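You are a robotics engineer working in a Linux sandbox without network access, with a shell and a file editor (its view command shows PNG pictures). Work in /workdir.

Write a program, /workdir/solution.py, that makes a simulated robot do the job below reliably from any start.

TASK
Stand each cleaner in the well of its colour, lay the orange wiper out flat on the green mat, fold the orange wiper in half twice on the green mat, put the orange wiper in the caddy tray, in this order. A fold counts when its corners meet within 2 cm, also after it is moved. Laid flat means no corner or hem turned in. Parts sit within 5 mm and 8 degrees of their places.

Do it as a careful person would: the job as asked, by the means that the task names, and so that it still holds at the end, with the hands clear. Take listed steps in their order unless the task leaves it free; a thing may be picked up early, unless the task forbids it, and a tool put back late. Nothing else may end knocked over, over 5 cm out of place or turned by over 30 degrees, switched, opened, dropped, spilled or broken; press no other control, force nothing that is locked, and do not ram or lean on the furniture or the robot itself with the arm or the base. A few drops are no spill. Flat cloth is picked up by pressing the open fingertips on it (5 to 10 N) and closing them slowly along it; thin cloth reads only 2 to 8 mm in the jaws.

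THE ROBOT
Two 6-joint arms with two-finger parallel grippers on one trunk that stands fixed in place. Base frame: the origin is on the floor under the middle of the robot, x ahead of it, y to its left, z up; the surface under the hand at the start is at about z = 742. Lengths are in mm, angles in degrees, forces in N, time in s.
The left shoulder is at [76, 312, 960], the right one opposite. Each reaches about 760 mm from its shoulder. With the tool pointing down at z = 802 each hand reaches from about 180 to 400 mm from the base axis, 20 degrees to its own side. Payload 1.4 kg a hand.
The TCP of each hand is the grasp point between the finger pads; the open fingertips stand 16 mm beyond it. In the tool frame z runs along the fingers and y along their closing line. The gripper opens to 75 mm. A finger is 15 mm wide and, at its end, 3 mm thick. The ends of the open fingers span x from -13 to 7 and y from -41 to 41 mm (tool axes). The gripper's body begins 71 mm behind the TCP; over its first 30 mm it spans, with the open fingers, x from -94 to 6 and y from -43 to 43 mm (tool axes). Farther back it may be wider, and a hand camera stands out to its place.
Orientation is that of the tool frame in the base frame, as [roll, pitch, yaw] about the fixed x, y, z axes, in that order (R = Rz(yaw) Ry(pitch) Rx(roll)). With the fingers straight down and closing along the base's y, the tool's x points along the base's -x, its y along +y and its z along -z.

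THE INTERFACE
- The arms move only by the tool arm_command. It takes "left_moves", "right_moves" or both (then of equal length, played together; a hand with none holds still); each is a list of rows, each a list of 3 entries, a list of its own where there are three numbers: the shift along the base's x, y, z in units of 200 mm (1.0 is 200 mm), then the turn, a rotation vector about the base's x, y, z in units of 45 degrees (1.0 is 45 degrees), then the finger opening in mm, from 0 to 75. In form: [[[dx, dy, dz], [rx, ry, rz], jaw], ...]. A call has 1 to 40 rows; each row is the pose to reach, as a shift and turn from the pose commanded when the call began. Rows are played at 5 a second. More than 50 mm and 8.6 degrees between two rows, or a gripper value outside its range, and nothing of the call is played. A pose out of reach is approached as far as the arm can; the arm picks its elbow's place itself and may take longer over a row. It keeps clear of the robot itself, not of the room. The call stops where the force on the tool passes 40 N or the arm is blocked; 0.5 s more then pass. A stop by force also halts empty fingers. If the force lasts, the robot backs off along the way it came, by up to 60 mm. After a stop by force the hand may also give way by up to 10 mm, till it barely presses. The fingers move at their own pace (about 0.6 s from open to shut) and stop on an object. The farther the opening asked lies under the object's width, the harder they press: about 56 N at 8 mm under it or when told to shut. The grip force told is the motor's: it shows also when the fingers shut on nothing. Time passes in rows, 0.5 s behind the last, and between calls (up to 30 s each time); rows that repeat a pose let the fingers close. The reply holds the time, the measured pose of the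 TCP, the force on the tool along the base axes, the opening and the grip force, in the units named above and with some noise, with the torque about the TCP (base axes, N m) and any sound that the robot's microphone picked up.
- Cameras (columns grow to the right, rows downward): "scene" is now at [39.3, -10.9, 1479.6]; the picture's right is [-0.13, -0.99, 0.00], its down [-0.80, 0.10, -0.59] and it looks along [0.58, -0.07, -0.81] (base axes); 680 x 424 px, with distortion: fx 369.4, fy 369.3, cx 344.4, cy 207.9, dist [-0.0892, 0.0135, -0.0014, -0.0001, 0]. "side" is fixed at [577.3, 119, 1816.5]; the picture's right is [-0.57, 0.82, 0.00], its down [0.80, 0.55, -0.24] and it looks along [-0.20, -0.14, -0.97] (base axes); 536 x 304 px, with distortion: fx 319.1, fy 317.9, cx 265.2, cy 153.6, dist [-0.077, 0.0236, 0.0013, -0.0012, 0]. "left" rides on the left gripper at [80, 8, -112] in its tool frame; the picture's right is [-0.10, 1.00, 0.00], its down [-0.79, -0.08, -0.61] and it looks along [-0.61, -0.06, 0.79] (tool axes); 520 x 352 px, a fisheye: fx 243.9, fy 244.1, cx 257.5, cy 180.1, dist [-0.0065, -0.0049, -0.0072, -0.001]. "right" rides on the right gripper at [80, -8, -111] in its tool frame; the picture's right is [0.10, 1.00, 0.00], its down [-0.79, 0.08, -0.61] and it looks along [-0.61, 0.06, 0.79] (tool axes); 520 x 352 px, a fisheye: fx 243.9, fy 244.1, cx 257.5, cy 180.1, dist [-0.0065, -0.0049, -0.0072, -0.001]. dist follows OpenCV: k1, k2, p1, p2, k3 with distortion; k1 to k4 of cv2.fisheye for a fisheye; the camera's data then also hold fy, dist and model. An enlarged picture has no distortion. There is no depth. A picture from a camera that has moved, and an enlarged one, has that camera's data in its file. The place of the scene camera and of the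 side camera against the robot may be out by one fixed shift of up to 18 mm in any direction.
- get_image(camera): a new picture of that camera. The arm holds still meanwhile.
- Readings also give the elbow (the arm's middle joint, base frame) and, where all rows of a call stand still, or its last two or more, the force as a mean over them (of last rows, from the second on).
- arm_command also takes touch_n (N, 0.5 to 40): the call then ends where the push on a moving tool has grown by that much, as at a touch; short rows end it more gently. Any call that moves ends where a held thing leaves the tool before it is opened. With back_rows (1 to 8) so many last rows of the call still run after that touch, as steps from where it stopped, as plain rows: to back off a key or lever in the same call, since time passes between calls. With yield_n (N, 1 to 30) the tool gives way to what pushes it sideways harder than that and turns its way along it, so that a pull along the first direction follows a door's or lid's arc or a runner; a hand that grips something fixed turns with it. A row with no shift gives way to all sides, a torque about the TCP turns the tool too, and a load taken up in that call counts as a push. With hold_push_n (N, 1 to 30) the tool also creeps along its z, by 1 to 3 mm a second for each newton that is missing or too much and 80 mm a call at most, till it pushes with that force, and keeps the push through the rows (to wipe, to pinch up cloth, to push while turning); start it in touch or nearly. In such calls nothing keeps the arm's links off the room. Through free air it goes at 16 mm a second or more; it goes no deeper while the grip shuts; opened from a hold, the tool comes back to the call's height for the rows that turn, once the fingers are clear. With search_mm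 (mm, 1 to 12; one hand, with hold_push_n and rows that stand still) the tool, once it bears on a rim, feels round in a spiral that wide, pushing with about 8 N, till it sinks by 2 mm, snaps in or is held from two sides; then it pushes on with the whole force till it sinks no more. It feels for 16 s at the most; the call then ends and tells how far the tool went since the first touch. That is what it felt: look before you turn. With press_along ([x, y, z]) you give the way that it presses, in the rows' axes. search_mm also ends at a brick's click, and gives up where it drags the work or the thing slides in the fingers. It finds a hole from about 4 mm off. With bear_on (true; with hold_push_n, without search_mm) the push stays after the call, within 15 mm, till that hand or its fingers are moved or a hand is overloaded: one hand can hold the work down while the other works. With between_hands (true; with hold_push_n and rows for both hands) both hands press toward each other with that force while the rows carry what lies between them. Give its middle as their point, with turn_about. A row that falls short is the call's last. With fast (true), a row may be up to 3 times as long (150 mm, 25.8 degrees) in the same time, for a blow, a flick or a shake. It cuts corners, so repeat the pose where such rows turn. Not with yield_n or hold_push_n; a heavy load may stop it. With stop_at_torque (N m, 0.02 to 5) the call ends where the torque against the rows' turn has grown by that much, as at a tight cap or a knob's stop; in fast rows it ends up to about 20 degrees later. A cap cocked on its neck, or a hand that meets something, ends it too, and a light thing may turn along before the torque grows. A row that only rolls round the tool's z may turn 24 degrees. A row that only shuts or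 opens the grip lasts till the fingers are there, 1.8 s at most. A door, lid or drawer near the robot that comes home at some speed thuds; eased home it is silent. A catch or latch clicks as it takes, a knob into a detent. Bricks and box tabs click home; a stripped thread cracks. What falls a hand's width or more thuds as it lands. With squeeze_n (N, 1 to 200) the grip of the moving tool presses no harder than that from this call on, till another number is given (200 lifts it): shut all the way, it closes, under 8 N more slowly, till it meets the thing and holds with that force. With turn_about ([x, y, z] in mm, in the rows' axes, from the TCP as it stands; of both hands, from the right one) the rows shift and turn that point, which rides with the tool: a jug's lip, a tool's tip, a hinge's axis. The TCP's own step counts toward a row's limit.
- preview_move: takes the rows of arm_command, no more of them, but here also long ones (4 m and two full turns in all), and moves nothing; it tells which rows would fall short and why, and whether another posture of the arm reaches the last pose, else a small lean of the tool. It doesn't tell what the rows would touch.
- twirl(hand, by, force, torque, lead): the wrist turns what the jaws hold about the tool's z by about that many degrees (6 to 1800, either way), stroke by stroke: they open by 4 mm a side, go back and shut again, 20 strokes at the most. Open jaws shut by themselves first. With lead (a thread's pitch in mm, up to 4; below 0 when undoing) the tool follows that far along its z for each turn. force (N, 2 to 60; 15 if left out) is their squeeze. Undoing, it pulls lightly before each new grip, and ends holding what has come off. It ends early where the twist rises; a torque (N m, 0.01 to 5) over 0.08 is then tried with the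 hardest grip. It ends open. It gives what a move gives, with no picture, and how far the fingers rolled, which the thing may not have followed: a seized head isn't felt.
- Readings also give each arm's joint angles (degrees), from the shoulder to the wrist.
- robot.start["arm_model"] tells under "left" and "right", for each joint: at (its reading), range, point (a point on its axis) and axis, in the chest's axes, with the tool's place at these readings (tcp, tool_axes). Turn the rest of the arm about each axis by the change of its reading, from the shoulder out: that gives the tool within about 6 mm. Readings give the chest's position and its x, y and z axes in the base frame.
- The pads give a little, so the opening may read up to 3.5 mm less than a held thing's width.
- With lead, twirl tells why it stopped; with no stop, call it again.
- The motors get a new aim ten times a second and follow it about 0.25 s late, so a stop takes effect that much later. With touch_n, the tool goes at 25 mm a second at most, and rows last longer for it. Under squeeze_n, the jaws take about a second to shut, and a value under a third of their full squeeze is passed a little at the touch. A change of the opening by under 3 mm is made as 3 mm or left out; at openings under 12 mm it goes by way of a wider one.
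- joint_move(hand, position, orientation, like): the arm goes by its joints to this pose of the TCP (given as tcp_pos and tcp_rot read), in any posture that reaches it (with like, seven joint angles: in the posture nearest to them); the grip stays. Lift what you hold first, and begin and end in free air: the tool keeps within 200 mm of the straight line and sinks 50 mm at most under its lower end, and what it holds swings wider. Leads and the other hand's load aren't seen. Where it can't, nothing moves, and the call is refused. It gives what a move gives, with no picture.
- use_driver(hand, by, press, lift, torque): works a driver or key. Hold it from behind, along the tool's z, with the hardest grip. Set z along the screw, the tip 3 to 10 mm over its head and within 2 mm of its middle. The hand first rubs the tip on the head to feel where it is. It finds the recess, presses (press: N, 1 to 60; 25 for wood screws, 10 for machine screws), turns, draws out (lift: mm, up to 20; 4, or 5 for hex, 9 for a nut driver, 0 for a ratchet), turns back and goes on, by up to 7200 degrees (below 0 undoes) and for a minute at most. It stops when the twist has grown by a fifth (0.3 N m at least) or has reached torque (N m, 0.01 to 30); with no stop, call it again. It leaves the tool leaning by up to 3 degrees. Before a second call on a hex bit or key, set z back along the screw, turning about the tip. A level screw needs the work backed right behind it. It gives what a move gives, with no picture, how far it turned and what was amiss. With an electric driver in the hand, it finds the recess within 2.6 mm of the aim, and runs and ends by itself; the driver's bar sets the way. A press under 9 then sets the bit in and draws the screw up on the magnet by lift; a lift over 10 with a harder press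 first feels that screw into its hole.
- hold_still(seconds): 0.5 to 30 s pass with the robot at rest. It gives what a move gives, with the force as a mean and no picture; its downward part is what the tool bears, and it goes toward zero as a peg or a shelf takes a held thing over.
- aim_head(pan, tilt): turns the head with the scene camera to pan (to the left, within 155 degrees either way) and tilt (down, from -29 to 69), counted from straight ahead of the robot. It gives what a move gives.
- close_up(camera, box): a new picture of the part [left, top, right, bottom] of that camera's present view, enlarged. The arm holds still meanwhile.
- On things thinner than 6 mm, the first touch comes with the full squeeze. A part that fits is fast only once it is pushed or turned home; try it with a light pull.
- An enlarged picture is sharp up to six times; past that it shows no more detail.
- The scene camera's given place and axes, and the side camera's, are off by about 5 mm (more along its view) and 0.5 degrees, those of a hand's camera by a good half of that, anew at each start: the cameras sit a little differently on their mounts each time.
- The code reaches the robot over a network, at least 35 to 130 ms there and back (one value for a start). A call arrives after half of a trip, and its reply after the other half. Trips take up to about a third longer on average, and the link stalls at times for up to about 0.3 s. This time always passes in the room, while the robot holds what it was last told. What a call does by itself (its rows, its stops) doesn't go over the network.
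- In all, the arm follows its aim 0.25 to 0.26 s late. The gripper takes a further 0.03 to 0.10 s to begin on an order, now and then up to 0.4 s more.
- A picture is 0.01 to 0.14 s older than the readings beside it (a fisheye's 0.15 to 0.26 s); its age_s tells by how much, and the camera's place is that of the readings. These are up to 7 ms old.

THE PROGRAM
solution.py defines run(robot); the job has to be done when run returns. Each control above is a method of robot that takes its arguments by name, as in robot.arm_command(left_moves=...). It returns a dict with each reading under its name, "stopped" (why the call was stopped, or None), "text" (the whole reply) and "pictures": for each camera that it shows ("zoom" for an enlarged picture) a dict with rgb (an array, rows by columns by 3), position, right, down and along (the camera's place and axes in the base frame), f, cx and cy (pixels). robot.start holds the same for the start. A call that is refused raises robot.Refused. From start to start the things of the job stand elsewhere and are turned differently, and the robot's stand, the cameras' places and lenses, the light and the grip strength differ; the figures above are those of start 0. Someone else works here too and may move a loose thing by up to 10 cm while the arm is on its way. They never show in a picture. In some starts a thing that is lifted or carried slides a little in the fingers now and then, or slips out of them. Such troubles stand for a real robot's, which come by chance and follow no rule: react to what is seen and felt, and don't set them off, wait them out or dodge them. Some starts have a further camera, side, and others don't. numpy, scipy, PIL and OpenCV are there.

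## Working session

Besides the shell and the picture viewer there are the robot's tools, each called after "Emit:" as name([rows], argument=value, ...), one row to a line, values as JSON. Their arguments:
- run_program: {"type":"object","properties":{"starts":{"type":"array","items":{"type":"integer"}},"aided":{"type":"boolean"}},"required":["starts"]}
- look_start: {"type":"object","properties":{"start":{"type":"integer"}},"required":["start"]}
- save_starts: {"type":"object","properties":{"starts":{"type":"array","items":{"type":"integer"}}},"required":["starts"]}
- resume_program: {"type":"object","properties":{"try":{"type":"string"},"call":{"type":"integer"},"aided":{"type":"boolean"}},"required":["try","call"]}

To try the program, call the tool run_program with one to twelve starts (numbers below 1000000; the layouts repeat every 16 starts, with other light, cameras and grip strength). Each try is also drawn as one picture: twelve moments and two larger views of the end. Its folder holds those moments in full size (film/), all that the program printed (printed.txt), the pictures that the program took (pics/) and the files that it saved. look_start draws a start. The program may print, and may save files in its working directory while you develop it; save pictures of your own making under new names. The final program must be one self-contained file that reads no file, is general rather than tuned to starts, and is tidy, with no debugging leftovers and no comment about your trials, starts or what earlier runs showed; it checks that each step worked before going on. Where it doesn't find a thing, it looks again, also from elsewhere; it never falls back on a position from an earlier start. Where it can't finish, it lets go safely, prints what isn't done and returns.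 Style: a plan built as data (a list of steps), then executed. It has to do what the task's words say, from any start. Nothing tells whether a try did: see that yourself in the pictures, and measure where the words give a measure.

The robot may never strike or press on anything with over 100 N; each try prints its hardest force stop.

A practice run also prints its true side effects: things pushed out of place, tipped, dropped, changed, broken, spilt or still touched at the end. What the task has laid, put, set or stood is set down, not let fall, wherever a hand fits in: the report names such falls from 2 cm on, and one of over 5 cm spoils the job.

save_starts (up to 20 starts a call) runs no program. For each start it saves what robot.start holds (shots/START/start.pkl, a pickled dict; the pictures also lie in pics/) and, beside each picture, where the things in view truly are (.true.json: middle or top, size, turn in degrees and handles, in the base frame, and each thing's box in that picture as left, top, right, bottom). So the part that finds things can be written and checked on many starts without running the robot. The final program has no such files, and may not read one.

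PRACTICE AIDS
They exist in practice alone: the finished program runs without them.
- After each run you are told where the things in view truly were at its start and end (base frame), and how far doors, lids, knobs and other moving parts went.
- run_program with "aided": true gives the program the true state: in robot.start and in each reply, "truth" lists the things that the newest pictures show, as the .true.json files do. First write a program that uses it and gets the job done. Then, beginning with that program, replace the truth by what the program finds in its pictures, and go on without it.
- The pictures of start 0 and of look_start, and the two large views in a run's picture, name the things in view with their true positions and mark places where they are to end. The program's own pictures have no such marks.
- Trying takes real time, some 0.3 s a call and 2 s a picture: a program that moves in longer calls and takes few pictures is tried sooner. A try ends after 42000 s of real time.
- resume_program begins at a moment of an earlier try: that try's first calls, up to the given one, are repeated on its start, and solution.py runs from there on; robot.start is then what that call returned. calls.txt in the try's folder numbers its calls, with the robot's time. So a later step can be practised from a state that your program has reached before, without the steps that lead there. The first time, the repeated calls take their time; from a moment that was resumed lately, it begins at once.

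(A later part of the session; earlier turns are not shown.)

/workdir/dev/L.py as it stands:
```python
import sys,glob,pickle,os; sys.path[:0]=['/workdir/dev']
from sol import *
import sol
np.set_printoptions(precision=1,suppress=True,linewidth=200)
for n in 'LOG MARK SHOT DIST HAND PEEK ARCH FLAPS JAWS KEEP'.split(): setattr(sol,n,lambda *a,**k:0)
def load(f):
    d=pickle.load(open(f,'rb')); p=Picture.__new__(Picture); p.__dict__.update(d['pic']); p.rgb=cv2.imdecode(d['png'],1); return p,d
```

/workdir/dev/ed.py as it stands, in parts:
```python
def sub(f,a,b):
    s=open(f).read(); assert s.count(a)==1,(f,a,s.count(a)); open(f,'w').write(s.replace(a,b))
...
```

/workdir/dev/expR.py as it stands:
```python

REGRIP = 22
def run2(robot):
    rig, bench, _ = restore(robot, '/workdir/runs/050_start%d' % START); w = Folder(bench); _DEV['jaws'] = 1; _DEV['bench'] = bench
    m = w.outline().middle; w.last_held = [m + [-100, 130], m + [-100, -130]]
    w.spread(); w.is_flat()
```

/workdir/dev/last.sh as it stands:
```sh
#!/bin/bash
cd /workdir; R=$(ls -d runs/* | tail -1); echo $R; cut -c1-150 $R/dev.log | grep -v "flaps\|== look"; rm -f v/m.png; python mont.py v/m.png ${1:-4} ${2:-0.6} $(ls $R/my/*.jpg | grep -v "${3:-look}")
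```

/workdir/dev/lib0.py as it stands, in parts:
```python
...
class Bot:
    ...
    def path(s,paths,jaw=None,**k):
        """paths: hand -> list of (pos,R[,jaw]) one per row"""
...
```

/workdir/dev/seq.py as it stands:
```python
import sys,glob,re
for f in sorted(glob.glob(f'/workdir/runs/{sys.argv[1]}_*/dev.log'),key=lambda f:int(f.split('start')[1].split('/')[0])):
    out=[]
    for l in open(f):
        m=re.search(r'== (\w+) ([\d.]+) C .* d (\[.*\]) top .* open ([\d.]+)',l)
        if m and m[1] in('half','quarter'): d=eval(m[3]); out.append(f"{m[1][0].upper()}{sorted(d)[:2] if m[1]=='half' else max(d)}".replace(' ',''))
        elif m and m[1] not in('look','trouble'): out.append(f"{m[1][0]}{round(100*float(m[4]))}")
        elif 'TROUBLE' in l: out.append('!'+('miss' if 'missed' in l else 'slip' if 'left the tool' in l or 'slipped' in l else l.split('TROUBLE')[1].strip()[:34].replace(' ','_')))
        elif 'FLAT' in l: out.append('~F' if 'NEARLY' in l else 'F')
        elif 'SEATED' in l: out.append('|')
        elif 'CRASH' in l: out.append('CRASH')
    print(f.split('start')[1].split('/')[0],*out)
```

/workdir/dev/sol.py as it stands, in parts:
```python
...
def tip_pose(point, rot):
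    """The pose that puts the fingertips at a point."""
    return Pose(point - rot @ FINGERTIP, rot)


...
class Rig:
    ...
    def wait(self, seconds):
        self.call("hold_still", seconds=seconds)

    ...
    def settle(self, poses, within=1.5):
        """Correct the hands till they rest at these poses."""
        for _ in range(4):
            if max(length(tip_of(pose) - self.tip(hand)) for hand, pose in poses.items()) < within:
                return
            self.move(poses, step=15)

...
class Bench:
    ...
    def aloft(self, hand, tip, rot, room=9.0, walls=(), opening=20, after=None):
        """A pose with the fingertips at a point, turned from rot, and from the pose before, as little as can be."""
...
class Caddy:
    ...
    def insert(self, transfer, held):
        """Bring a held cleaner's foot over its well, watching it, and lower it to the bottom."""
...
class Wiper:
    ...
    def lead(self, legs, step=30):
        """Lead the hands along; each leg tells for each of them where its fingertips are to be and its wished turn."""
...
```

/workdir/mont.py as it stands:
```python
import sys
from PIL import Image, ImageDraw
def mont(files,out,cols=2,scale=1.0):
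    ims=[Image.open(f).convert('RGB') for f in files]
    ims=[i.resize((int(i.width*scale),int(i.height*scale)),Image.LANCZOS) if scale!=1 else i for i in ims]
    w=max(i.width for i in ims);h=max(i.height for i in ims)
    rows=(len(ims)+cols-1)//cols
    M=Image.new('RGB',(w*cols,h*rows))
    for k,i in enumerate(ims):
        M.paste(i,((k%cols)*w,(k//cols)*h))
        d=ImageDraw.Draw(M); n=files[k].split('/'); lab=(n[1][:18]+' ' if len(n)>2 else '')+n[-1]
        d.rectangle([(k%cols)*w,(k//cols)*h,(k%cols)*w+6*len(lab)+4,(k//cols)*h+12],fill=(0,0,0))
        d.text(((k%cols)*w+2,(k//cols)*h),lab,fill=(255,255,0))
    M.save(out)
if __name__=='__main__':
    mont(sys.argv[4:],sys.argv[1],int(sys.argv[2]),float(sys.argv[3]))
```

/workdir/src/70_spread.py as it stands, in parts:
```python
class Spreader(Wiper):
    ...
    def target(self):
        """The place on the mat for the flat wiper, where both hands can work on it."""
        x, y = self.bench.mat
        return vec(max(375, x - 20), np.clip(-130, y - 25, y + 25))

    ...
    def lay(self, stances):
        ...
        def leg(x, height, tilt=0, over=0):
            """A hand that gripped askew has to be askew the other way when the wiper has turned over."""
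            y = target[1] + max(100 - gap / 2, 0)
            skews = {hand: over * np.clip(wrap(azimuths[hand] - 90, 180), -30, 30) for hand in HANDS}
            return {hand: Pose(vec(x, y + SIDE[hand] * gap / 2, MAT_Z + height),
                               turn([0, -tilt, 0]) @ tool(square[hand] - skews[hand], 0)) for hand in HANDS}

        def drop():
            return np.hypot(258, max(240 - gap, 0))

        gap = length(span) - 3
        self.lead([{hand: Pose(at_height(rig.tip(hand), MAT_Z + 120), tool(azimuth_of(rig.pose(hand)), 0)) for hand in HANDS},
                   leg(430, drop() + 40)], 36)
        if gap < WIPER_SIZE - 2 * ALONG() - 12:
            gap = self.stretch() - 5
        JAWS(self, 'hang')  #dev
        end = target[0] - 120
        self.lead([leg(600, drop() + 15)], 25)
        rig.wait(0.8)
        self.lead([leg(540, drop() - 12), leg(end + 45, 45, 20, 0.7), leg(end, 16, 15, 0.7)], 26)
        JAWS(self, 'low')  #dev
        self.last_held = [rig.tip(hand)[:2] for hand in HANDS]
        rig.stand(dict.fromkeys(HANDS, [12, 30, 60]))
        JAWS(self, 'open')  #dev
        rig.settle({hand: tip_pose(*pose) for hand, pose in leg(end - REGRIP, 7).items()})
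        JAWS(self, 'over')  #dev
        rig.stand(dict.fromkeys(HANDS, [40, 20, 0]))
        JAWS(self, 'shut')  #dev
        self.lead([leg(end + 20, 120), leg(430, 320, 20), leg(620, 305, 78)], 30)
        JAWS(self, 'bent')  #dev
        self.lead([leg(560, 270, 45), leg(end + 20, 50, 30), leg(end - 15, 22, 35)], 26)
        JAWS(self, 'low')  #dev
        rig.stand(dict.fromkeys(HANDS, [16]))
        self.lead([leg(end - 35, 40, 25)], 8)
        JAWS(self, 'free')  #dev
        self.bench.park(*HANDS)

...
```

```bash
cd /workdir && cat src/40_bench.py src/20_rig.py
```

```text
# ---------------------------------------------------------------- the bench

class Bench:
    """What is known about the things on the table, and safe ways among them."""

    TILTS = [at_height(tilt * toward(way), 0) for tilt in (0, 5, 10, 15, 21, 28, 35, 42, 50, 58, 66, 75, 85)
             for way in np.arange(0, 360, 20 if tilt else 360)]
    SWIVELS = np.outer((-70, -50, -35, -20, -10, 0, 10, 20, 35, 50, 70), UP)
    BENDS = (turn(TILTS)[:, None] @ turn(SWIVELS)).reshape(-1, 3, 3)
    BEND_COST = np.hypot(length(TILTS)[:, None], 1.3 * length(SWIVELS)).ravel()

    # Other people's things, from the middle of the mat: how far ahead and to the left, half the size, and the top.
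    NEIGHBOURS = {"test box": (315, 890, (150, 400), 850), "contactor": (315, 960, (170, 400), 925),
                  "test chart": (350, 890, (110, 400), 1400), "shirts": (14, -800, (135, 405), 825)}

    def __init__(self, rig):
        self.rig = rig
        self.mat, self.mat_yaw, self.tray = None, 0.0, None
        self.things = dict(ROBOT_BODY)

    def on_mat(self, ahead, left):
        axis = toward(self.mat_yaw)
        return self.mat + np.multiply.outer(ahead, axis) + np.multiply.outer(left, leftward(axis))

    def obstacles(self, but=()):
        return [thing for name, thing in self.things.items() if name not in but]

    def cheapest(self, hand, poses, cost, body, walls=(), gap=12.0):
        """Of an array of poses, the one of least cost that leaves a gap from body to everything, or None."""
        order = np.argsort(cost)[:np.isfinite(cost).sum()]
        for part in np.split(order, np.arange(8, len(order), 64)):
            some = Pose(poses.pos[part], poses.rot[part])
            clear = np.minimum(self.rig.arms[hand].clearance(some, body, [*self.obstacles(), *walls]),
                               clearance(some, body[body[:, 2] < -35], [TABLE]))
            if np.any(clear > gap):
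                return Pose(*(field[np.argmax(clear > gap)] for field in some))
        return None

    def aloft(self, hand, tip, rot, room=9.0, walls=(), opening=20, after=None):
        """A pose with the fingertips at a point, turned from rot, and from the pose before, as little as can be."""
        poses = tip_pose(tip, self.BENDS @ rot)
        cost = self.BEND_COST + 15 * np.maximum(room - self.rig.arms[hand].room(poses), 0)
        if after is not None:
            cost = cost + 0.7 * length(turn_between(after.rot, poses.rot))
        cost[cost > cost.min() + 120] = np.inf
        choice = functools.partial(self.cheapest, hand, poses, cost, gripper_points(opening))
        pose = choice(walls) or choice(walls, gap=4) or choice(gap=4)
        if pose is None:
            raise Trouble(f"the {hand} hand has no room at {np.round(tip)}")
        return pose

    def risk(self, arm, poses, body, but):
        """How little room each of an array of poses leaves to the things on the table."""
        return np.maximum(28 - arm.clearance(poses, body, self.obstacles(but)), 0) ** 2

    def way_up(self, hand, pose, height, body, but):
        """The pose at a height to which a straight way from this pose is the safest, and its risk."""
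        arm, rise = self.rig.arms[hand], height - tip_of(pose)[2]
        if rise <= 0:
            return pose, 0.0
        shifts = at_height([back * toward(arm.bearing(pose.pos) + 180 + swerve) for swerve in (0, -45, 45)
                            for back in (0, 30, 60, 100, 140, 190, 240, -40, -80)], rise)
        ways = Pose(pose.pos + shifts[:, None] * np.linspace(0.125, 1, 8)[:, None], pose.rot)
        reached = arm.room(ways).min(axis=1) > min(arm.room(pose), 5) - 1
        if not reached.any():
            return self.aloft(hand, at_height(tip_of(pose), height), pose.rot, 4), 300.0
        risk = (self.risk(arm, Pose(ways.pos[reached], pose.rot), body, but).sum(axis=1)
                + 0.3 * length(shifts[reached, :2]))
        return shifted(pose, shifts[reached][np.argmin(risk)]), risk.min()

    def route(self, hand, goal, load=(), but=()):
        """Waypoints that lead up, across and down to the goal, clear of everything."""
        arm, now = self.rig.arms[hand], self.rig.pose(hand)
        body = np.vstack([gripper_points(60), *load])
        best = np.inf, None
        for height in range(820, 1011, 20):
            (first, up), (last, down) = (self.way_up(hand, pose, height, body, but) for pose in (now, goal))
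            for draw in (0, 35, 70, 115, 170):
                across = arm.swing_to(first, last, draw)
                way = stacked(across[:-1])
                lacks = np.maximum([30 - clearance(way, body, [TABLE]), 5 * (3 - arm.room(way))], 0) ** 2
                risk = 2 * (self.risk(arm, way, body, but).sum() + lacks.sum()) + up + down + height - 820 + draw / 2
                if risk < best[0]:
                    best = risk, [first] + across + [goal]
                if best[0] <= height - 800 + draw / 2:
                    break
            if best[0] <= height - 800:
                break
        return best[1]

    def travel(self, goals, jaws=None):
        """Bring the hands to their goals, one after the other."""
        rig = self.rig
        for hand, goal in goals.items():
            other, things = rig.pose(OTHER[hand]), self.things
            self.things = {**things, **dict(enumerate(rig.arms[OTHER[hand]].limbs(other))),
                           "other hand": Cloud(placed(other, gripper_points(rig.jaw[OTHER[hand]])))}
            route, self.things = self.route(hand, goal), things
            rig.move({hand: route}, jaws=jaws)

    def park(self, *hands):
        """Raise the hands and draw them aside, out of the scene camera's way."""
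        self.travel({hand: Pose(vec(300, 490 * SIDE[hand], 960), tool(0, 0)) for hand in hands})

    def find_mat(self):
        """Turn the head to the mat, find its place and level the scene camera on it."""
        rig = self.rig
        picture = Picture(rig.lenses["scene"])
        for pan in (None, 0, -35, 35):
            if pan is not None:
                rig.call("aim_head", pan=pan, tilt=58)
                picture = rig.look("scene")
            border = mat_border(picture)
            if len(border) > 100:
                break
        else:
            raise Trouble("the green mat is not to be seen")
        rough = np.median(picture.places(border, MAT_Z), axis=0)
        rig.call("aim_head", pan=float(heading(rough + [100, 100])), tilt=58)
        picture = rig.look("scene")
        rays = picture.rays(mat_border(picture))
        centre, _, yaw = cv2.minAreaRect(np.float32(strike(picture.pos, rays, MAT_Z)))

        def misses(x):
            return mat_misfit(picture.pos + UP * x[3], rays @ turn(vec(x[4:], 0)).T, x[:2], x[2])

        x = robust_fit(misses, vec(centre, wrap(yaw, 90), 0, 0, 0), (20, 1.5), lambda x: vec(x[3] / 30, x[4:] * 3))
        if np.median(abs(misses(x))) > 1.5:
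            raise Trouble("the green mat does not have the outline it should")
        self.mat, self.mat_yaw = x[:2], x[2]
        rig.scene_error = Pose(UP * x[3], turn(vec(x[4:], 0)))
        for name, (ahead, left, half, top) in self.NEIGHBOURS.items():
            self.things[name] = Block(self.on_mat(ahead, left), self.mat_yaw, half, TABLE_Z, top)

    def true_arm(self, hand):
        """Find how far a hand lies from its readings, by its camera's views of the mat and of its own fingers."""
        rig, arm, views, brightness = self.rig, self.rig.arms[hand], [], 0
        for swerve, lean, height in ((55, 25, 930), (35, -5, 990), (5, 32, 935), (-10, 0, 930),
                                     (-35, 25, 990), (-60, 0, 950)):
            azimuth = arm.bearing(self.mat) + swerve * SIDE[hand]
            back = min((height - 640) * np.tan(np.radians(lean + 24)) - 90, 160)
            spot = self.mat - back * toward(azimuth)
            spot[0] = np.clip(spot[0], 270 + lean, 450)
            self.travel({hand: self.aloft(hand, at_height(spot, height), tool(azimuth, lean))}, {hand: 75})
            picture = Picture(rig.call("get_image", camera=hand)["pictures"][hand])
            brightness = np.maximum(brightness, picture.rgb.max(axis=-1))
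            border = mat_border(picture)[::3]
            if len(border) > 40:
                views.append((rig.reading(hand), rig.mount(hand, picture), picture.rays(border) @ picture.rot))
        if len(views) < 3:
            raise Trouble(f"the {hand} hand's camera does not show the mat")
        picture.pos, picture.rot = mount = rig.mount(hand, picture)
        ends = np.array([vec(5, side * (rig.width(hand) / 2 + 2.5), 16) for side in (-1, 1)])
        seen = np.array([finger_end(brightness, near) for near in picture.pixels(ends)])
        KEEP('calib_' + hand, dict(views=views, brightness=brightness, picture=picture.__dict__, ends=ends, seen=seen, mat=self.mat, yaw=self.mat_yaw))

        def misses(x):
            arm.errors = Arm.USUAL_ERRORS + x * Arm.ERROR_SPREAD
            cameras = [(arm.camera(read, mount), rays) for read, mount, rays in views]
            return vec(*[mat_misfit(eye.pos, rays @ eye.rot.T, self.mat, self.mat_yaw) for eye, rays in cameras])

        def prior(x):
            errors = x * Arm.ERROR_SPREAD
            picture.pos, picture.rot = mount.pos + errors[14:], turn(errors[11:14]) @ mount.rot
            return vec(x, (picture.pixels(ends) - seen).ravel() / 0.7)

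        x = robust_fit(misses, np.zeros(len(Arm.ERROR_SPREAD)), (60, 15, 4), prior, weight=1 / 12)
        LOG(hand, len(views), 'errors', x, np.median(abs(misses(x))))
        if np.median(abs(misses(x))) > 4:
            raise Trouble(f"the {hand} hand's pictures do not agree with its readings")
        self.park(hand)


# ------------------------------------------------------- cameras and motion

class Picture:
    """A picture together with the place and lens of its camera."""

    def __init__(self, data):
        self.rgb = data["rgb"]
        self.pos = np.array(data["position"], float)
        axes = np.array([data["right"], data["down"], data["along"]], float).T
        self.rot = Rotation.from_matrix(axes).as_matrix()
        self.lens = np.array([[data["f"], 0, data["cx"]], [0, data.get("fy", data["f"]), data["cy"]], [0, 0, 1.0]])
        self.dist = np.array(data["dist"], float) if "dist" in data else np.zeros(5)
        self.fisheye = data.get("model") == "fisheye"
        self.size = vec(self.rgb.shape[1], self.rgb.shape[0])

    def pixels(self, points):
        x, y, z = np.moveaxis((np.asarray(points, float) - self.pos) @ self.rot, -1, 0)
        if self.fisheye:
            off = np.maximum(np.hypot(x, y), 1e-9)
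            angle = np.minimum(np.arctan2(off, z), 1.3)
            scale = angle * np.polyval(vec(self.dist[::-1], 1), angle ** 2) / off
            x, y = x * scale, y * scale
        else:
            k1, k2, p1, p2, k3 = self.dist
            x, y = x / np.maximum(z, 1e-3), y / np.maximum(z, 1e-3)
            r2 = x * x + y * y
            scale = np.polyval([k3, k2, k1, 1], np.minimum(r2, 2.5))
            x, y = (x * scale + 2 * p1 * x * y + p2 * (r2 + 2 * x * x),
                    y * scale + 2 * p2 * x * y + p1 * (r2 + 2 * y * y))
        return np.stack([x, y], axis=-1) * self.lens.diagonal()[:2] + self.lens[:2, 2]

    def rays(self, pixels):
        pixels = np.asarray(pixels, float)
        flat = pixels.reshape(-1, 1, 2)
        if not len(flat):
            return np.zeros((0, 3))
        if self.fisheye:
            plane = cv2.fisheye.undistortPoints(flat, self.lens, self.dist)
        else:
            plane = cv2.undistortPointsIter(flat, self.lens, self.dist, None, None, (3, 20, 1e-6))
        return unit(at_height(plane.reshape(pixels.shape), 1.0)) @ self.rot.T

    def places(self, pixels, z):
        """Where the rays through these pixels come down to height z."""
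        return strike(self.pos, self.rays(pixels), z)

    def inside(self, pixels, margin=0):
        return np.all((pixels >= margin) & (pixels <= self.size - 1 - margin), axis=-1)


def strike(origin, rays, z):
    return origin[:2] + rays[..., :2] * ((z - origin[2]) / np.minimum(rays[..., 2], -1e-3))[..., None]


def sample(image, pixels):
    """Interpolated values of an image at any array of pixel places."""
    if image.ndim == 3:
        return np.stack([sample(image[..., k], pixels) for k in range(image.shape[2])], axis=-1)
    return ndimage.map_coordinates(image, [pixels[..., 1], pixels[..., 0]], np.float32, order=1, mode="nearest")


class Rig:
    """The robot, with the corrections found for its arms and its scene camera."""

    def __init__(self, robot):
        self.robot = robot
        self.state = dict(robot.start)
        self.arms = {hand: Arm(hand) for hand in HANDS}
        self.jaw = {hand: min(75.0, self.width(hand)) for hand in HANDS}
        self.scene_error = Pose(np.zeros(3), np.eye(3))
        self.lenses = dict(robot.start["pictures"])
        self.mounts = {hand: self.mount(hand, Picture(self.lenses[hand])) for hand in HANDS}

    def call(self, control, **arguments):
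        try:
            reply = getattr(self.robot, control)(**arguments)
        except self.robot.Refused as refusal:
            raise Trouble(f"{control} was refused: {refusal}") from None
        self.state.update(reply)
        return reply

    def reading(self, hand):
        return Pose(vec(self.state[hand + "_tcp_pos"]),
                    Rotation.from_euler("xyz", self.state[hand + "_tcp_rot"], degrees=True).as_matrix())

    def pose(self, hand):
        return self.arms[hand].true(self.reading(hand))

    def tip(self, hand):
        return tip_of(self.pose(hand))

    def width(self, hand):
        return self.state[hand + "_width"]

    def mount(self, hand, picture):
        read = self.reading(hand)
        return Pose((picture.pos - read.pos) @ read.rot, read.rot.T @ picture.rot)

    def placed(self, camera, data):
        picture = Picture(data)
        if camera == "scene":
            picture.pos, picture.rot = picture.pos + self.scene_error.pos, self.scene_error.rot @ picture.rot
        else:
            picture.pos, picture.rot = self.arms[camera].camera(self.reading(camera), self.mount(camera, picture))
        return picture

    def look(self, camera):
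        self.lenses[camera] = self.call("get_image", camera=camera)["pictures"][camera]
        return self.placed(camera, self.lenses[camera])

    def view(self, camera):
        """The geometry of a camera's whole view as it is now, without a new picture."""
        picture = self.placed(camera, self.lenses[camera])
        if camera != "scene":
            picture.pos, picture.rot = self.arms[camera].camera(self.reading(camera), self.mounts[camera])
        return picture

    def look_at(self, camera, points):
        """An enlarged picture that takes in these points."""
        view = self.view(camera)
        pixels = np.clip(view.pixels(points).reshape(-1, 2), 0, view.size)
        middle = (pixels.min(axis=0) + pixels.max(axis=0)) / 2
        half = np.minimum(np.maximum(np.ptp(pixels, axis=0) / 2 + 2, view.size / 12), view.size / 2)
        middle = np.clip(middle, half, view.size - half)
        box = [int(edge) for edge in vec(middle - half, middle + half)]
        return self.placed(camera, self.call("close_up", camera=camera, box=box)["pictures"]["zoom"])

    def wait(self, seconds):
        self.call("hold_still", seconds=seconds)

    def play(self, tracks, jaws=None, **options):
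        """Play one reading a row for each hand in tracks; tell why the motion stopped, if it did."""
        count = len(next(iter(tracks.values())))
        openings = {hand: np.broadcast_to((jaws or {}).get(hand, self.jaw[hand]), count) for hand in tracks}
        origins, done = {hand: self.reading(hand) for hand in tracks}, 0
        while done < count:
            rows = {hand: np.array([[(pose.pos - origins[hand].pos) / 200, turn_between(origins[hand].rot, pose.rot) / 45]
                                    for pose in track[done:done + 40]]) for hand, track in tracks.items()}
            # A call holds 40 rows at most, and its turn is kept well under half a circle.
            take = min(np.argmax(np.append(length(part[:, 1]) > 2.2, True)) for part in rows.values())
            stopped = self.call("arm_command", **options, **{
                hand + "_moves": [row.tolist() + [float(jaw)] for row, jaw in zip(part[:take], openings[hand][done:])]
                for hand, part in rows.items()})["stopped"]
            done += take
            origins = {hand: track[done - 1] for hand, track in tracks.items()}
            self.jaw.update({hand: float(openings[hand][done - 1]) for hand in tracks})
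            if stopped:
                return stopped
            for hand, goal in origins.items():
                if "hold_push_n" not in options and length(self.reading(hand).pos - goal.pos) > 38:
                    return f"the {hand} hand fell short"
        return None

    def try_move(self, routes, step=44.0, jaws=None, **options):
        """Lead the hands through their waypoints together, at up to step mm a row; tell why they stopped early."""
        routes = {hand: [self.reading(hand)] + [self.arms[hand].told(pose) for pose in
                                                (route if isinstance(route, list) else [route])]
                  for hand, route in routes.items()}
        legs = np.max([[max(length(b.pos - a.pos) / step, length(turn_between(a.rot, b.rot)) / 7.4, 1e-3)
                        for a, b in zip(route, route[1:])] for route in routes.values()], axis=0)
        ends = np.cumsum(vec(0, legs))
        pace = np.ones(int(np.ceil(ends[-1])) + (1 if ends[-1] > 2 else 0))
        pace[[0, -1]] = 0.5 if ends[-1] > 2 else 1.0
        marks = np.interp(np.cumsum(pace) / pace.sum() * ends[-1], ends, np.arange(len(ends)))
        leg = np.minimum(marks.astype(int), len(legs) - 1)
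        tracks = {hand: [between(route[k], route[k + 1], mark - k) for k, mark in zip(leg, marks)]
                  for hand, route in routes.items()}
        return self.play(tracks, jaws, **options)

    def move(self, routes, step=44.0, jaws=None, **options):
        stopped = self.try_move(routes, step, jaws, **options)
        if stopped:
            raise Trouble(f"a move ended early: {stopped}")

    def nudge(self, hand, pose):
        """Make a short move and let the hand come to rest."""
        start, goal = self.reading(hand), self.arms[hand].told(pose)
        count = 1 + int(max(length(goal.pos - start.pos) / 8, length(turn_between(start.rot, goal.rot)) / 4))
        stopped = self.play({hand: [between(start, goal, (k + 1) / count) for k in range(count)] + [goal]})
        if stopped:
            raise Trouble(f"a move ended early: {stopped}")

    def settle(self, poses, within=1.5):
        """Correct the hands till they rest at these poses."""
        for _ in range(4):
            if max(length(tip_of(pose) - self.tip(hand)) for hand, pose in poses.items()) < within:
                return
            self.move(poses, step=15)

    def stand(self, jaws, **options):
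        """Play rows that stand still; jaws holds each hand's openings, one a row."""
        return self.play({hand: [self.reading(hand)] * len(row) for hand, row in jaws.items()}, jaws, **options)
```

```bash
cd /workdir && python - <<'E'
import sys; sys.path.insert(0,'dev')
from ed import *
f='src/70_spread.py'
sub(f,'''        end = target[0] - 120
        self.lead([leg(600, drop() + 15)], 25)
        rig.wait(0.8)
        self.lead([leg(540, drop() - 12), leg(end + 45, 45, 20, 0.7), leg(end, 16, 15, 0.7)], 26)''','''        end = target[0] - 120
        self.lead([leg(620, drop() + 15)], 25)
        rig.wait(0.8)
        self.lead([leg(570, drop() - 12), leg(end + 85, 45, 20, 0.7), leg(end + 40, 16, 15, 0.7)], 26)''')
sub(f,'''        rig.settle({hand: tip_pose(*pose) for hand, pose in leg(end - REGRIP, 7).items()})''','''        rig.settle({hand: self.bench.aloft(hand, *pose, opening=60) for hand, pose in leg(end + 40 - REGRIP, 7).items()})''')
sub(f,'self.lead([leg(end + 20, 120), leg(430','self.lead([leg(end + 50, 120), leg(430')
E
./build.sh dev/devtools.py dev/setup.py dev/expQ.py dev/expR.py; cd /tmp/dry && python k.py lay
```

```text
(360, -95)
   lay 47 s room/clear/gap/limb/tilt [  4  13  59  -2 -78]    l[272   6 748] l[ 619    6 1046]
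(410, -245)
   lay 49 s room/clear/gap/limb/tilt [  9  13  31  -7 -78]    l[ 287 -105  748] r[ 619 -334 1046]
(360, -245)
   lay 51 s room/clear/gap/limb/tilt [  4   5  31 -12 -78]    l[ 272 -107  748] r[ 619 -332 1046]
(360, -45)
   lay 46 s room/clear/gap/limb/tilt [  4  13  59 -12 -78]    l[272  56 748] l[ 619   56 1046]
(410, -95)
   lay 50 s room/clear/gap/limb/tilt [  5  12  61   3 -78]    l[287   7 748] l[ 619    7 1046]
```

Emit:
resume_program(try="050_start33", call=266, aided=true)

```text
start 33: the program ran to its end; ended at 556 s after 41 calls; force stops 0; side effects: none; picture: runs/052_start33/film.png
truly, at the start (base frame, mm): contact cleaner can middle [619.0, -45.0, 802.0], turned 47.0 degrees; alcohol bottle middle [634.0, 82.0, 790.0], turned 151.0 degrees; swab tube middle [627.0, -135.0, 785.0], turned 178.0 degrees; grease pen middle [486.0, 128.0, 795.0], turned -60.0 degrees; orange wiper middle [339.0, -208.0, 759.0], its own corners [[448.0, -200.0, 746.0], [380.0, -253.0, 743.0], [254.0, -195.0, 745.0], [343.0, -118.0, 757.0]], 27% lying open; green mat top [360.0, -245.0, 742.0], turned 90.0 degrees; caddy tray top [294.0, 80.0, 744.0], turned 90.0 degrees; blue lead middle [294.0, 383.0, 743.0]; brown lead middle [294.0, 485.0, 743.0]; blue plug middle [422.0, 407.0, 746.0], turned -90.0 degrees; brown plug middle [422.0, 461.0, 746.0], turned -90.0 degrees; blue plug middle [422.0, 359.0, 746.0], turned -90.0 degrees; black lead middle [294.0, 281.0, 743.0]; brown plug middle [422.0, 509.0, 746.0], turned -90.0 degrees; black plug middle [422.0, 305.0, 746.0], turned -90.0 degrees; black plug middle [422.0, 257.0, 746.0], turned -90.0 degrees
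truly, at the end (base frame, mm): contact cleaner can middle [430.0, 146.0, 807.0], turned 8.0 degrees; alcohol bottle middle [429.0, 92.0, 795.0], turned 160.0 degrees; swab tube middle [428.0, 45.0, 790.0], turned -112.0 degrees; grease pen middle [427.0, 6.0, 800.0], turned -160.0 degrees; orange wiper middle [421.0, -99.0, 758.0], its own corners [[446.0, -49.0, 741.0], [495.0, -177.0, 747.0], [509.0, -82.0, 745.0], [236.0, -106.0, 762.0]], 32% lying open; green mat top [360.0, -245.0, 742.0], turned 90.0 degrees; caddy tray top [299.0, 81.0, 744.0], turned 89.0 degrees; brown lead middle [294.0, 485.0, 743.0]; blue lead middle [294.0, 383.0, 743.0]; brown plug middle [422.0, 509.0, 746.0], turned -90.0 degrees; brown plug middle [422.0, 461.0, 746.0], turned -90.0 degrees; blue plug middle [422.0, 407.0, 746.0], turned -90.0 degrees; blue plug middle [422.0, 359.0, 746.0], turned -90.0 degrees; black lead middle [294.0, 281.0, 743.0]; black plug middle [422.0, 305.0, 746.0], turned -90.0 degrees; black plug middle [422.0, 257.0, 746.0], turned -90.0 degrees
```

```bash
cd /workdir && dev/last.sh 4 0.6 xxxx
```

```text
runs/052_start33
[2 t479] PAIR [ -6.8 252.1]
[9 t495] down [ 529.8 -347.3  744. ] right tip [ 530.8 -348.2  742.6] az 87.8 lean -0.3 F [0.9, 0.5, 7.0] w 51.9 0.1
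[9 t495] down [523.  -95.3 744. ] left tip [524.4 -95.6 746.7] az -22.2 lean 30.3 F [-5.6, 5.5, 8.6] w 52.3 0.1
[10 t498] shut right tip [ 513.4 -348.9  743.8] az 87.9 lean -0.7 F [3.3, 0.7, 11.6] w 6.8 7.2
[10 t498] shut left tip [ 520.5 -115.   746. ] az -22.3 lean 31.4 F [-5.3, 6.2, 10.0] w 2.1 58.1
[11 t500] NIP [2.1, 2.1]
[13 t506] stretch 20.3 gap 244.0
[14 t511] stretch 7.8 gap 247.6
[14 t511] hang C [[401, -78, 780], [425, -368, 770], [431, -380, 1038], [428, -122, 1039]] d [291, 268, 258, 264, 398, 364] top 1054.0 open 0.11
[14 t511]    tips [array([ 429. , -116.7, 1044.1]), array([ 429.5, -364.3, 1039.2])] [2.1, 2.1]
[18 t520] low C [[540, -42, 741], [567, -336, 747], [302, -362, 756], [306, -111, 751]] d [295, 266, 251, 244, 399, 344] top 768.0 open 0.88
[18 t520]    tips [array([ 302.8, -109.5,  758.5]), array([ 298.7, -343.6,  759.1])] [2.1, 2.1]
[20 t522] open C [[540, -42, 741], [567, -336, 747], [309, -363, 754], [332, -89, 750]] d [295, 259, 274, 213, 395, 340] top 763.0 open 0.89
[20 t522]    tips [array([ 303.1, -103.8,  757.1]), array([ 297.8, -347.9,  759.7])] [60.1, 60.1]
[25 t527] over C [[537, -42, 741], [565, -336, 747], [300, -356, 744], [302, -95, 751]] d [295, 265, 261, 241, 393, 356] top 765.0 open 0.89
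[25 t527]    tips [array([ 272.5, -102.1,  749.3]), array([ 271.4, -344.9,  748.6])] [60.1, 60.1]
[27 t529] shut C [[534, -43, 741], [561, -336, 747], [319, -351, 746], [280, -108, 759]] d [294, 242, 246, 262, 375, 362] top 766.0 open 0.89
[27 t529]    tips [array([ 276.3, -100.9,  749.1]), array([ 267.6, -344.6,  748.7])] [2.0, 0.0]
[29 t535] bent C [[568, -52, 789], [520, -184, 751], [614, -80, 787], [596, -105, 1048]] d [145, 144, 262, 265, 53, 316] top 1050.0 open 0.14
[29 t535]    tips [array([ 610.5,  -98.8, 1042.7]), array([ 618.4, -345.2, 1047.4])] [2.0, 0.0]
[31 t542] low C [[443, -53, 741], [493, -181, 747], [506, -86, 745], [244, -110, 778]] d [137, 95, 265, 210, 71, 260] top 796.0 open 0.3
[31 t542]    tips [array([ 242.8, -103.7,  767.3]), array([ 240.7, -345.4,  764. ])] [2.0, 0.0]
[34 t545] free C [[444, -53, 741], [493, -181, 747], [507, -86, 745], [234, -110, 762]] d [137, 96, 274, 218, 71, 268] top 796.0 open 0.32
[34 t545]    tips [array([ 219.8, -103. ,  782.2]), array([ 220.5, -343.1,  781.8])] [15.9, 16.0]
[38 t556] == lay 0.306 C [[444, -53, 741], [493, -181, 747], [507, -86, 745], [234, -110, 762]] d [137, 96, 274, 218, 71, 268] top 796.0 open 0.32
[38 t556] sides [325.7 159.9 267.7  37.7] cuts [ 6.3 27.1 18.8  9.1]
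```

View /workdir/v/m.png

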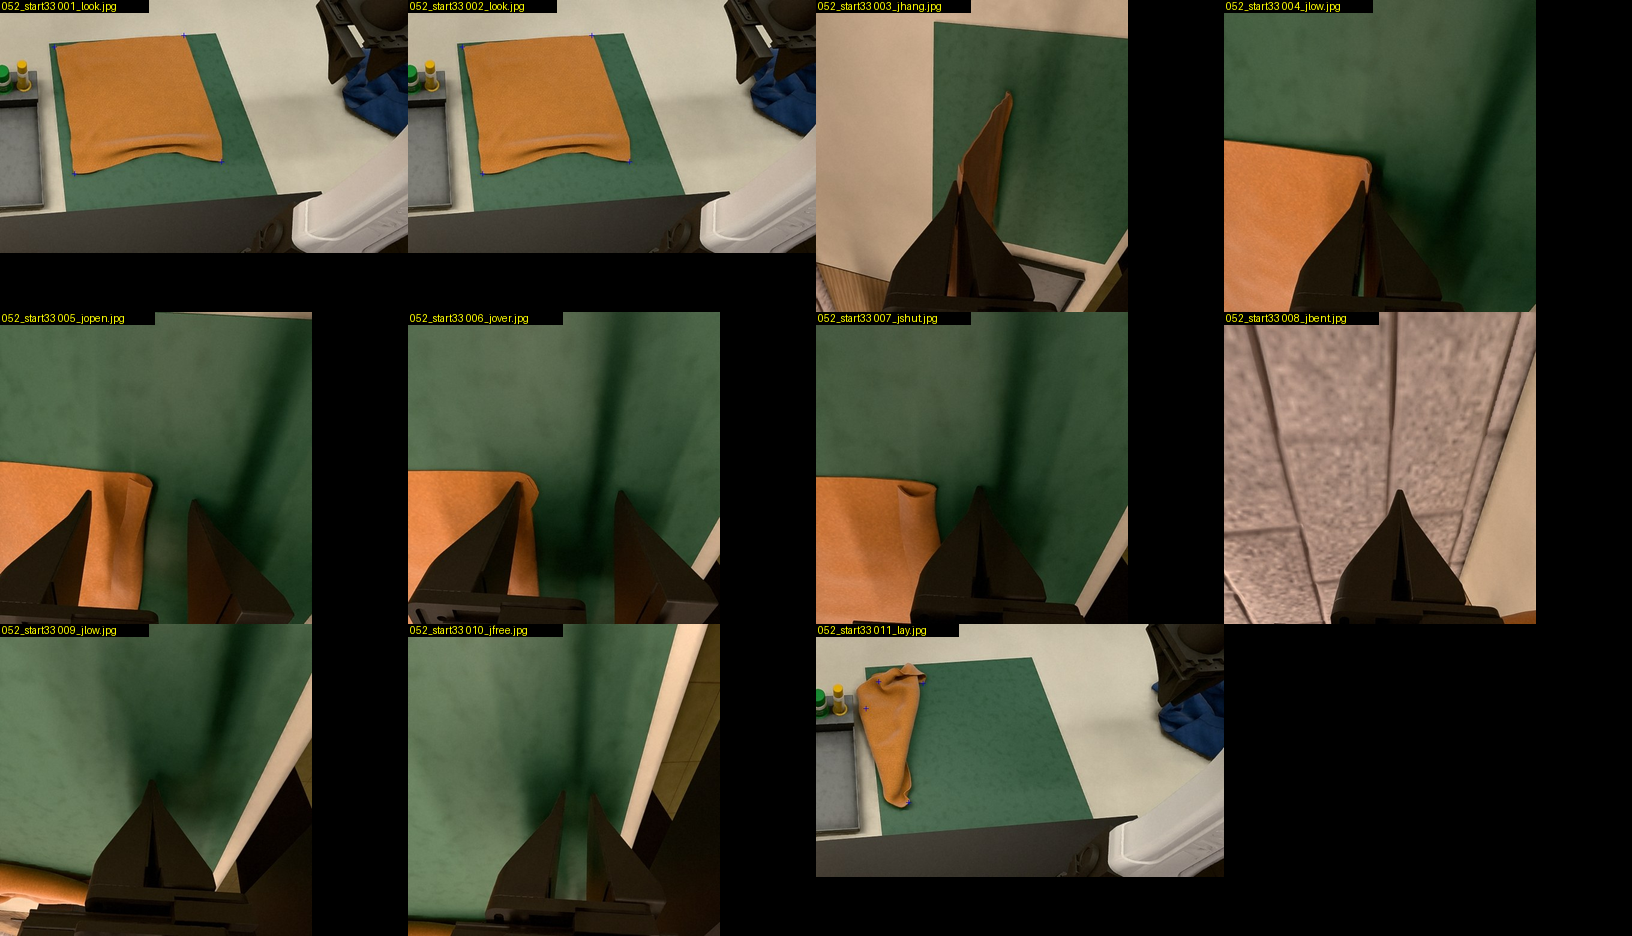

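```bash
cd /workdir; sed -n '/def hold_at/,$p' old/src_049/70_spread.py; cd dev; python seq.py 049; cat top.py
```

```text
    def hold_at(shape, k, way):
        """How to take the stretch of the outline that runs from point k one way. Pinched corners would curl."""
        k += way * (ALONG() // 2 if shape.bend[k] > 45 else 12 if shape.bend[k] < -10 else 0)
        inward = leftward(unit(shape[k + 9] - shape[k - 9]))
        return Hold(shape[k] + 14 * inward, heading(inward) - 90, 12 if shape.share > 0.62 else 25, 52, sweep=1, roll=3)

    def hems(self, shape):
        """Stretches of the outline that may be one hem, as first point, last point and way; the likeliest first."""
        def freedom(k):
            return min([280] + [length(shape[k] - place) for place in self.last_held])

        found = []
        for (k, flaw), way in itertools.product(shape.corners(), (1, -1)):
            end, worth = shape.straight_from(k, way)
            skew = abs(wrap(heading(shape[end] - shape[k]) - 90, 180))
            found.append((0.3 * worth + 0.2 * freedom(k) + 0.12 * freedom(end) - flaw - 0.15 * skew, k, end, way))
        if shape.share > 0.62:
            found.append((np.inf, *np.argmax(shape.points @ toward(vec(-40, 40)).T, axis=0), 1))
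        return [hem for score, *hem in sorted(found, reverse=True) if score > 60]

    def pair(self, shape):
        """Stances at both ends of a hem, or None."""
        for k, end, way in self.hems(shape):
            holds = sorted([self.hold_at(shape, k, way), self.hold_at(shape, end, -way)], key=lambda hold: -hold.spot[1])
            span = holds[0].spot - holds[1].spot
            if length(span) > 95 and abs(heading(span) - 90) < 85:
                with contextlib.suppress(Trouble):
                    LOG('PAIR', span); MARK([h.spot for h in holds])  #dev
                    return self.stances(dict(zip(HANDS, holds)))
        return None

    def stretch(self):
        """Draw the hands apart till the cloth between them is taut; tell how far apart they are then."""
        rig = self.rig
        for rows in (8, 20, 20):
            before = rig.tip("right")
            rig.stand({"right": [0] * rows}, hold_push_n=3, press_along=unit(at_height(before - rig.tip("left"), 0)).tolist())
            gap = length(rig.tip("right") - rig.tip("left"))
            LOG('stretch', length(rig.tip("right") - before), 'gap', gap)  #dev
            if not self.holds():
                raise Trouble("the wiper has slipped out of the fingers")
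            if length(rig.tip("right") - before) < 2.2 * rows or gap > 380:
                break
        return gap

    def lay(self, stances):
        """Take the wiper up with both hands, let it hang open and draw it onto the mat."""
        rig, target = self.rig, self.target()
        if not self.pinch(stances):
            raise Trouble("the fingers have missed the wiper")
        span = rig.tip("left") - rig.tip("right")
        azimuths = {hand: azimuth_of(rig.pose(hand)) + wrap(90 - heading(span)) for hand in HANDS}
        square = {"left": -88, "right": 88 if azimuths["right"] > -10 else -88}

        def leg(x, gap, height, tilt=0, over=0):
            """A hand that gripped askew has to be askew the other way when the wiper has turned over."""
            y = target[1] + max(100 - gap / 2, 0)
            skews = {hand: over * np.clip(wrap(azimuths[hand] - 90, 180), -30, 30) for hand in HANDS}
            return {hand: Pose(vec(x, y + SIDE[hand] * gap / 2, MAT_Z + height),
                               turn([0, -tilt, 0]) @ tool(square[hand] - skews[hand], 0)) for hand in HANDS}

        def drop(gap):
            return np.hypot(258, max(240 - gap, 0))

        gap = length(span) - 3
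        self.lead([{hand: Pose(at_height(rig.tip(hand), MAT_Z + 120), tool(azimuth_of(rig.pose(hand)), 0)) for hand in HANDS},
                   leg(430, gap, drop(gap) + 40)], 36)
        if gap < WIPER_SIZE - 2 * ALONG() - 22:
            gap = self.stretch() - 5
        JAWS(self, 'hang')  #dev
        end = target[0] - 106
        self.lead([leg(600, gap, drop(gap) + 15)], 25)
        rig.wait(0.8)
        self.lead([leg(540, gap, drop(gap) - 12), leg(end + 45, gap, 45, 20, 0.7), leg(end, gap, 20, 22, 0.7)], 26)
        JAWS(self, 'low')  #dev
        self.last_held = [rig.tip(hand)[:2] for hand in HANDS]
        rig.stand(dict.fromkeys(HANDS, [12, 24]))
        self.lead([leg(end - 30, gap, 24, 5, 0.7)], 8)
        JAWS(self, 'free')  #dev
        self.bench.park(*HANDS)

    def is_flat(self):
        shape = self.outline()
        corners = shape.quad(0)
        hems = np.roll(corners, -1, axis=0) - corners
        LOG('sides', length(hems), 'cuts', length(shape.nearest(corners) - corners))  #dev
        return (shape.share > 0.94 and length(shape.middle - self.target()) < 55 and abs(heading(hems[0] - hems[2])) < 15
                and length(hems).min() > WIPER_SIZE - 13 and length(shape.nearest(corners) - corners).max() < 14)

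    def spread(self):
        """Make one move that brings the wiper nearer to lying flat."""
        shape = self.outline()
        stances = self.last_held and self.mishaps < 2 and self.pair(shape)
        TAG('lay' if stances else 'drag')  #dev
        self.mishaps += 1
        if stances:
            self.lay(stances)
        else:
            self.drag(shape)
        self.mishaps = 0
16 !slip !slip !slip | d28 l31 l42 l44 l34 l46 l47 l42 l35 l68 l95 l95 l88 l95 ~F H[8,26] Q50
17 | d40 d32 l47 l95 l94 l90 l85 l95 l92 l93 l97 F H[8,10] Q150
18 | d50 d38 l43 !miss l63 d37 d51 d39 d46 l47 l45 l47 l88 l93 l98 l95 l98 ~F H[29,34] Q150
19 | d25 d28 l39 l52 l66 l53 l82 l88 !miss l76 l56 l63 l72 l86 l52 l51
20 | d29 d42 l58 l88 l97 l98 F H[23,34] Q53 d45 l51 l94 l94 l96 l97 F H[18,53] Q46
21 | d32 d46 l52 l81 !miss l71 l61 l79 l89 l91 l69 l60 l55 l58 d36 d33 l38
22 | d37 l89 l92 l96 l97 l98 F H[10,29] Q24 d26 d27 d37 d42 l44 l93 l91 l95
24 | d35 l67 l69 l67 l94 l97 F H[25,33] Q53 d27 d18 d23 d23 d40 l56 l95 l95 l94
25 | d32 d48 l47 l58 l97 F H[17,21] Q151 d40 d47 l45 l44 !miss l40 l80 l83 d40
27 | d36 d37 l47 l75 l78 l64 l75 l63 l52 l52 l71 l65 d35 l39 l40 !a_move_ended_early:_the_right_hand
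30 | d31 l67 l96 l96 l98 F H[5,16] Q18 d34 l40 l50 l53 l98 F H[6,15] Q16
31 | d37 d39 l47 l46 l52 !miss l83 l82 l83 l52 l82 l87 l84 l77 l86 l86
"""top.py RUN tagregex minopen maxopen cols px [starts] : rectified top views"""
import re
from L import *
from PIL import Image
def grid(T,cols,out='/workdir/v/m.png'):
    h=max(t.shape[0] for t in T); w=max(t.shape[1] for t in T); T=[np.pad(t,((0,h-t.shape[0]),(0,w-t.shape[1]),(0,0))) for t in T]; T+=[T[0]*0]*(-len(T)%cols)
    Image.fromarray(np.vstack([np.hstack(T[i:i+cols]) for i in range(0,len(T),cols)])).save(out)
def files(run,tag,starts=()):
    return [f for d in sorted(glob.glob(f'/workdir/runs/{run}_*'),key=lambda f:int(f.split('start')[1])) if not starts or d.split('start')[1] in starts for f in sorted(glob.glob(d+'/my/*.pkl')) if re.fullmatch(tag,f.split('/')[-1][4:-4])]
def name(f): return f.split('start')[1].split('/')[0]+'/'+f.split('/')[-1][:-4].lstrip('0')
def topview(f,px,half=185):
    p,d=load(f); e=d['extra']; t=d['truth']['orange wiper']; c=np.array(t['own_corners'])+vec(e['mat']-d['truth']['green mat']['top'][:2],0); mid=(e['border'].max(0)+e['border'].min(0))/2
    s=np.linspace(half,-half,px); G=mid+np.stack(np.meshgrid(s,s,indexing='ij'),-1); im=sample(p.rgb,p.pixels(at_height(G,745.))); im=np.ascontiguousarray(np.uint8(np.clip(im*235/np.percentile(im[px//3:2*px//3,px//3:2*px//3,0],95),0,255)))
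    P=lambda xy:tuple(np.int32((half-(xy-mid))[::-1]/2/half*px))
    for k,q in enumerate(c):
        a=P(p.places(p.pixels(q),745.)); cv2.circle(im,a,2,(0,0,255),-1); cv2.putText(im,f'{k}:{q[2]-743:.0f}',(int(np.clip(a[0]-10+(18 if a[0]<px/2 else -22),0,px-30)),a[1]+(26 if a[1]<px/2 else -18)),0,.36,(0,0,160))
    for q in e.get('spots',[]): cv2.drawMarker(im,P(q),(255,255,255),0,7)
    cv2.putText(im,f"{name(f)} {100*t['lies_open']:.0f}",(2,10),0,.38,(255,255,0)); return im
if __name__=='__main__':
    a=sys.argv; F=[f for f in files(a[1],a[2],a[7:]) if float(a[3])<=load(f)[1]['truth']['orange wiper']['lies_open']<=float(a[4])]
    grid([topview(f,int(a[6])) for f in F],int(a[5])); print(len(F))
```

```bash
cd /workdir/dev && python top.py 049 lay 0.93 1.0 8 225
```

```text
33
```

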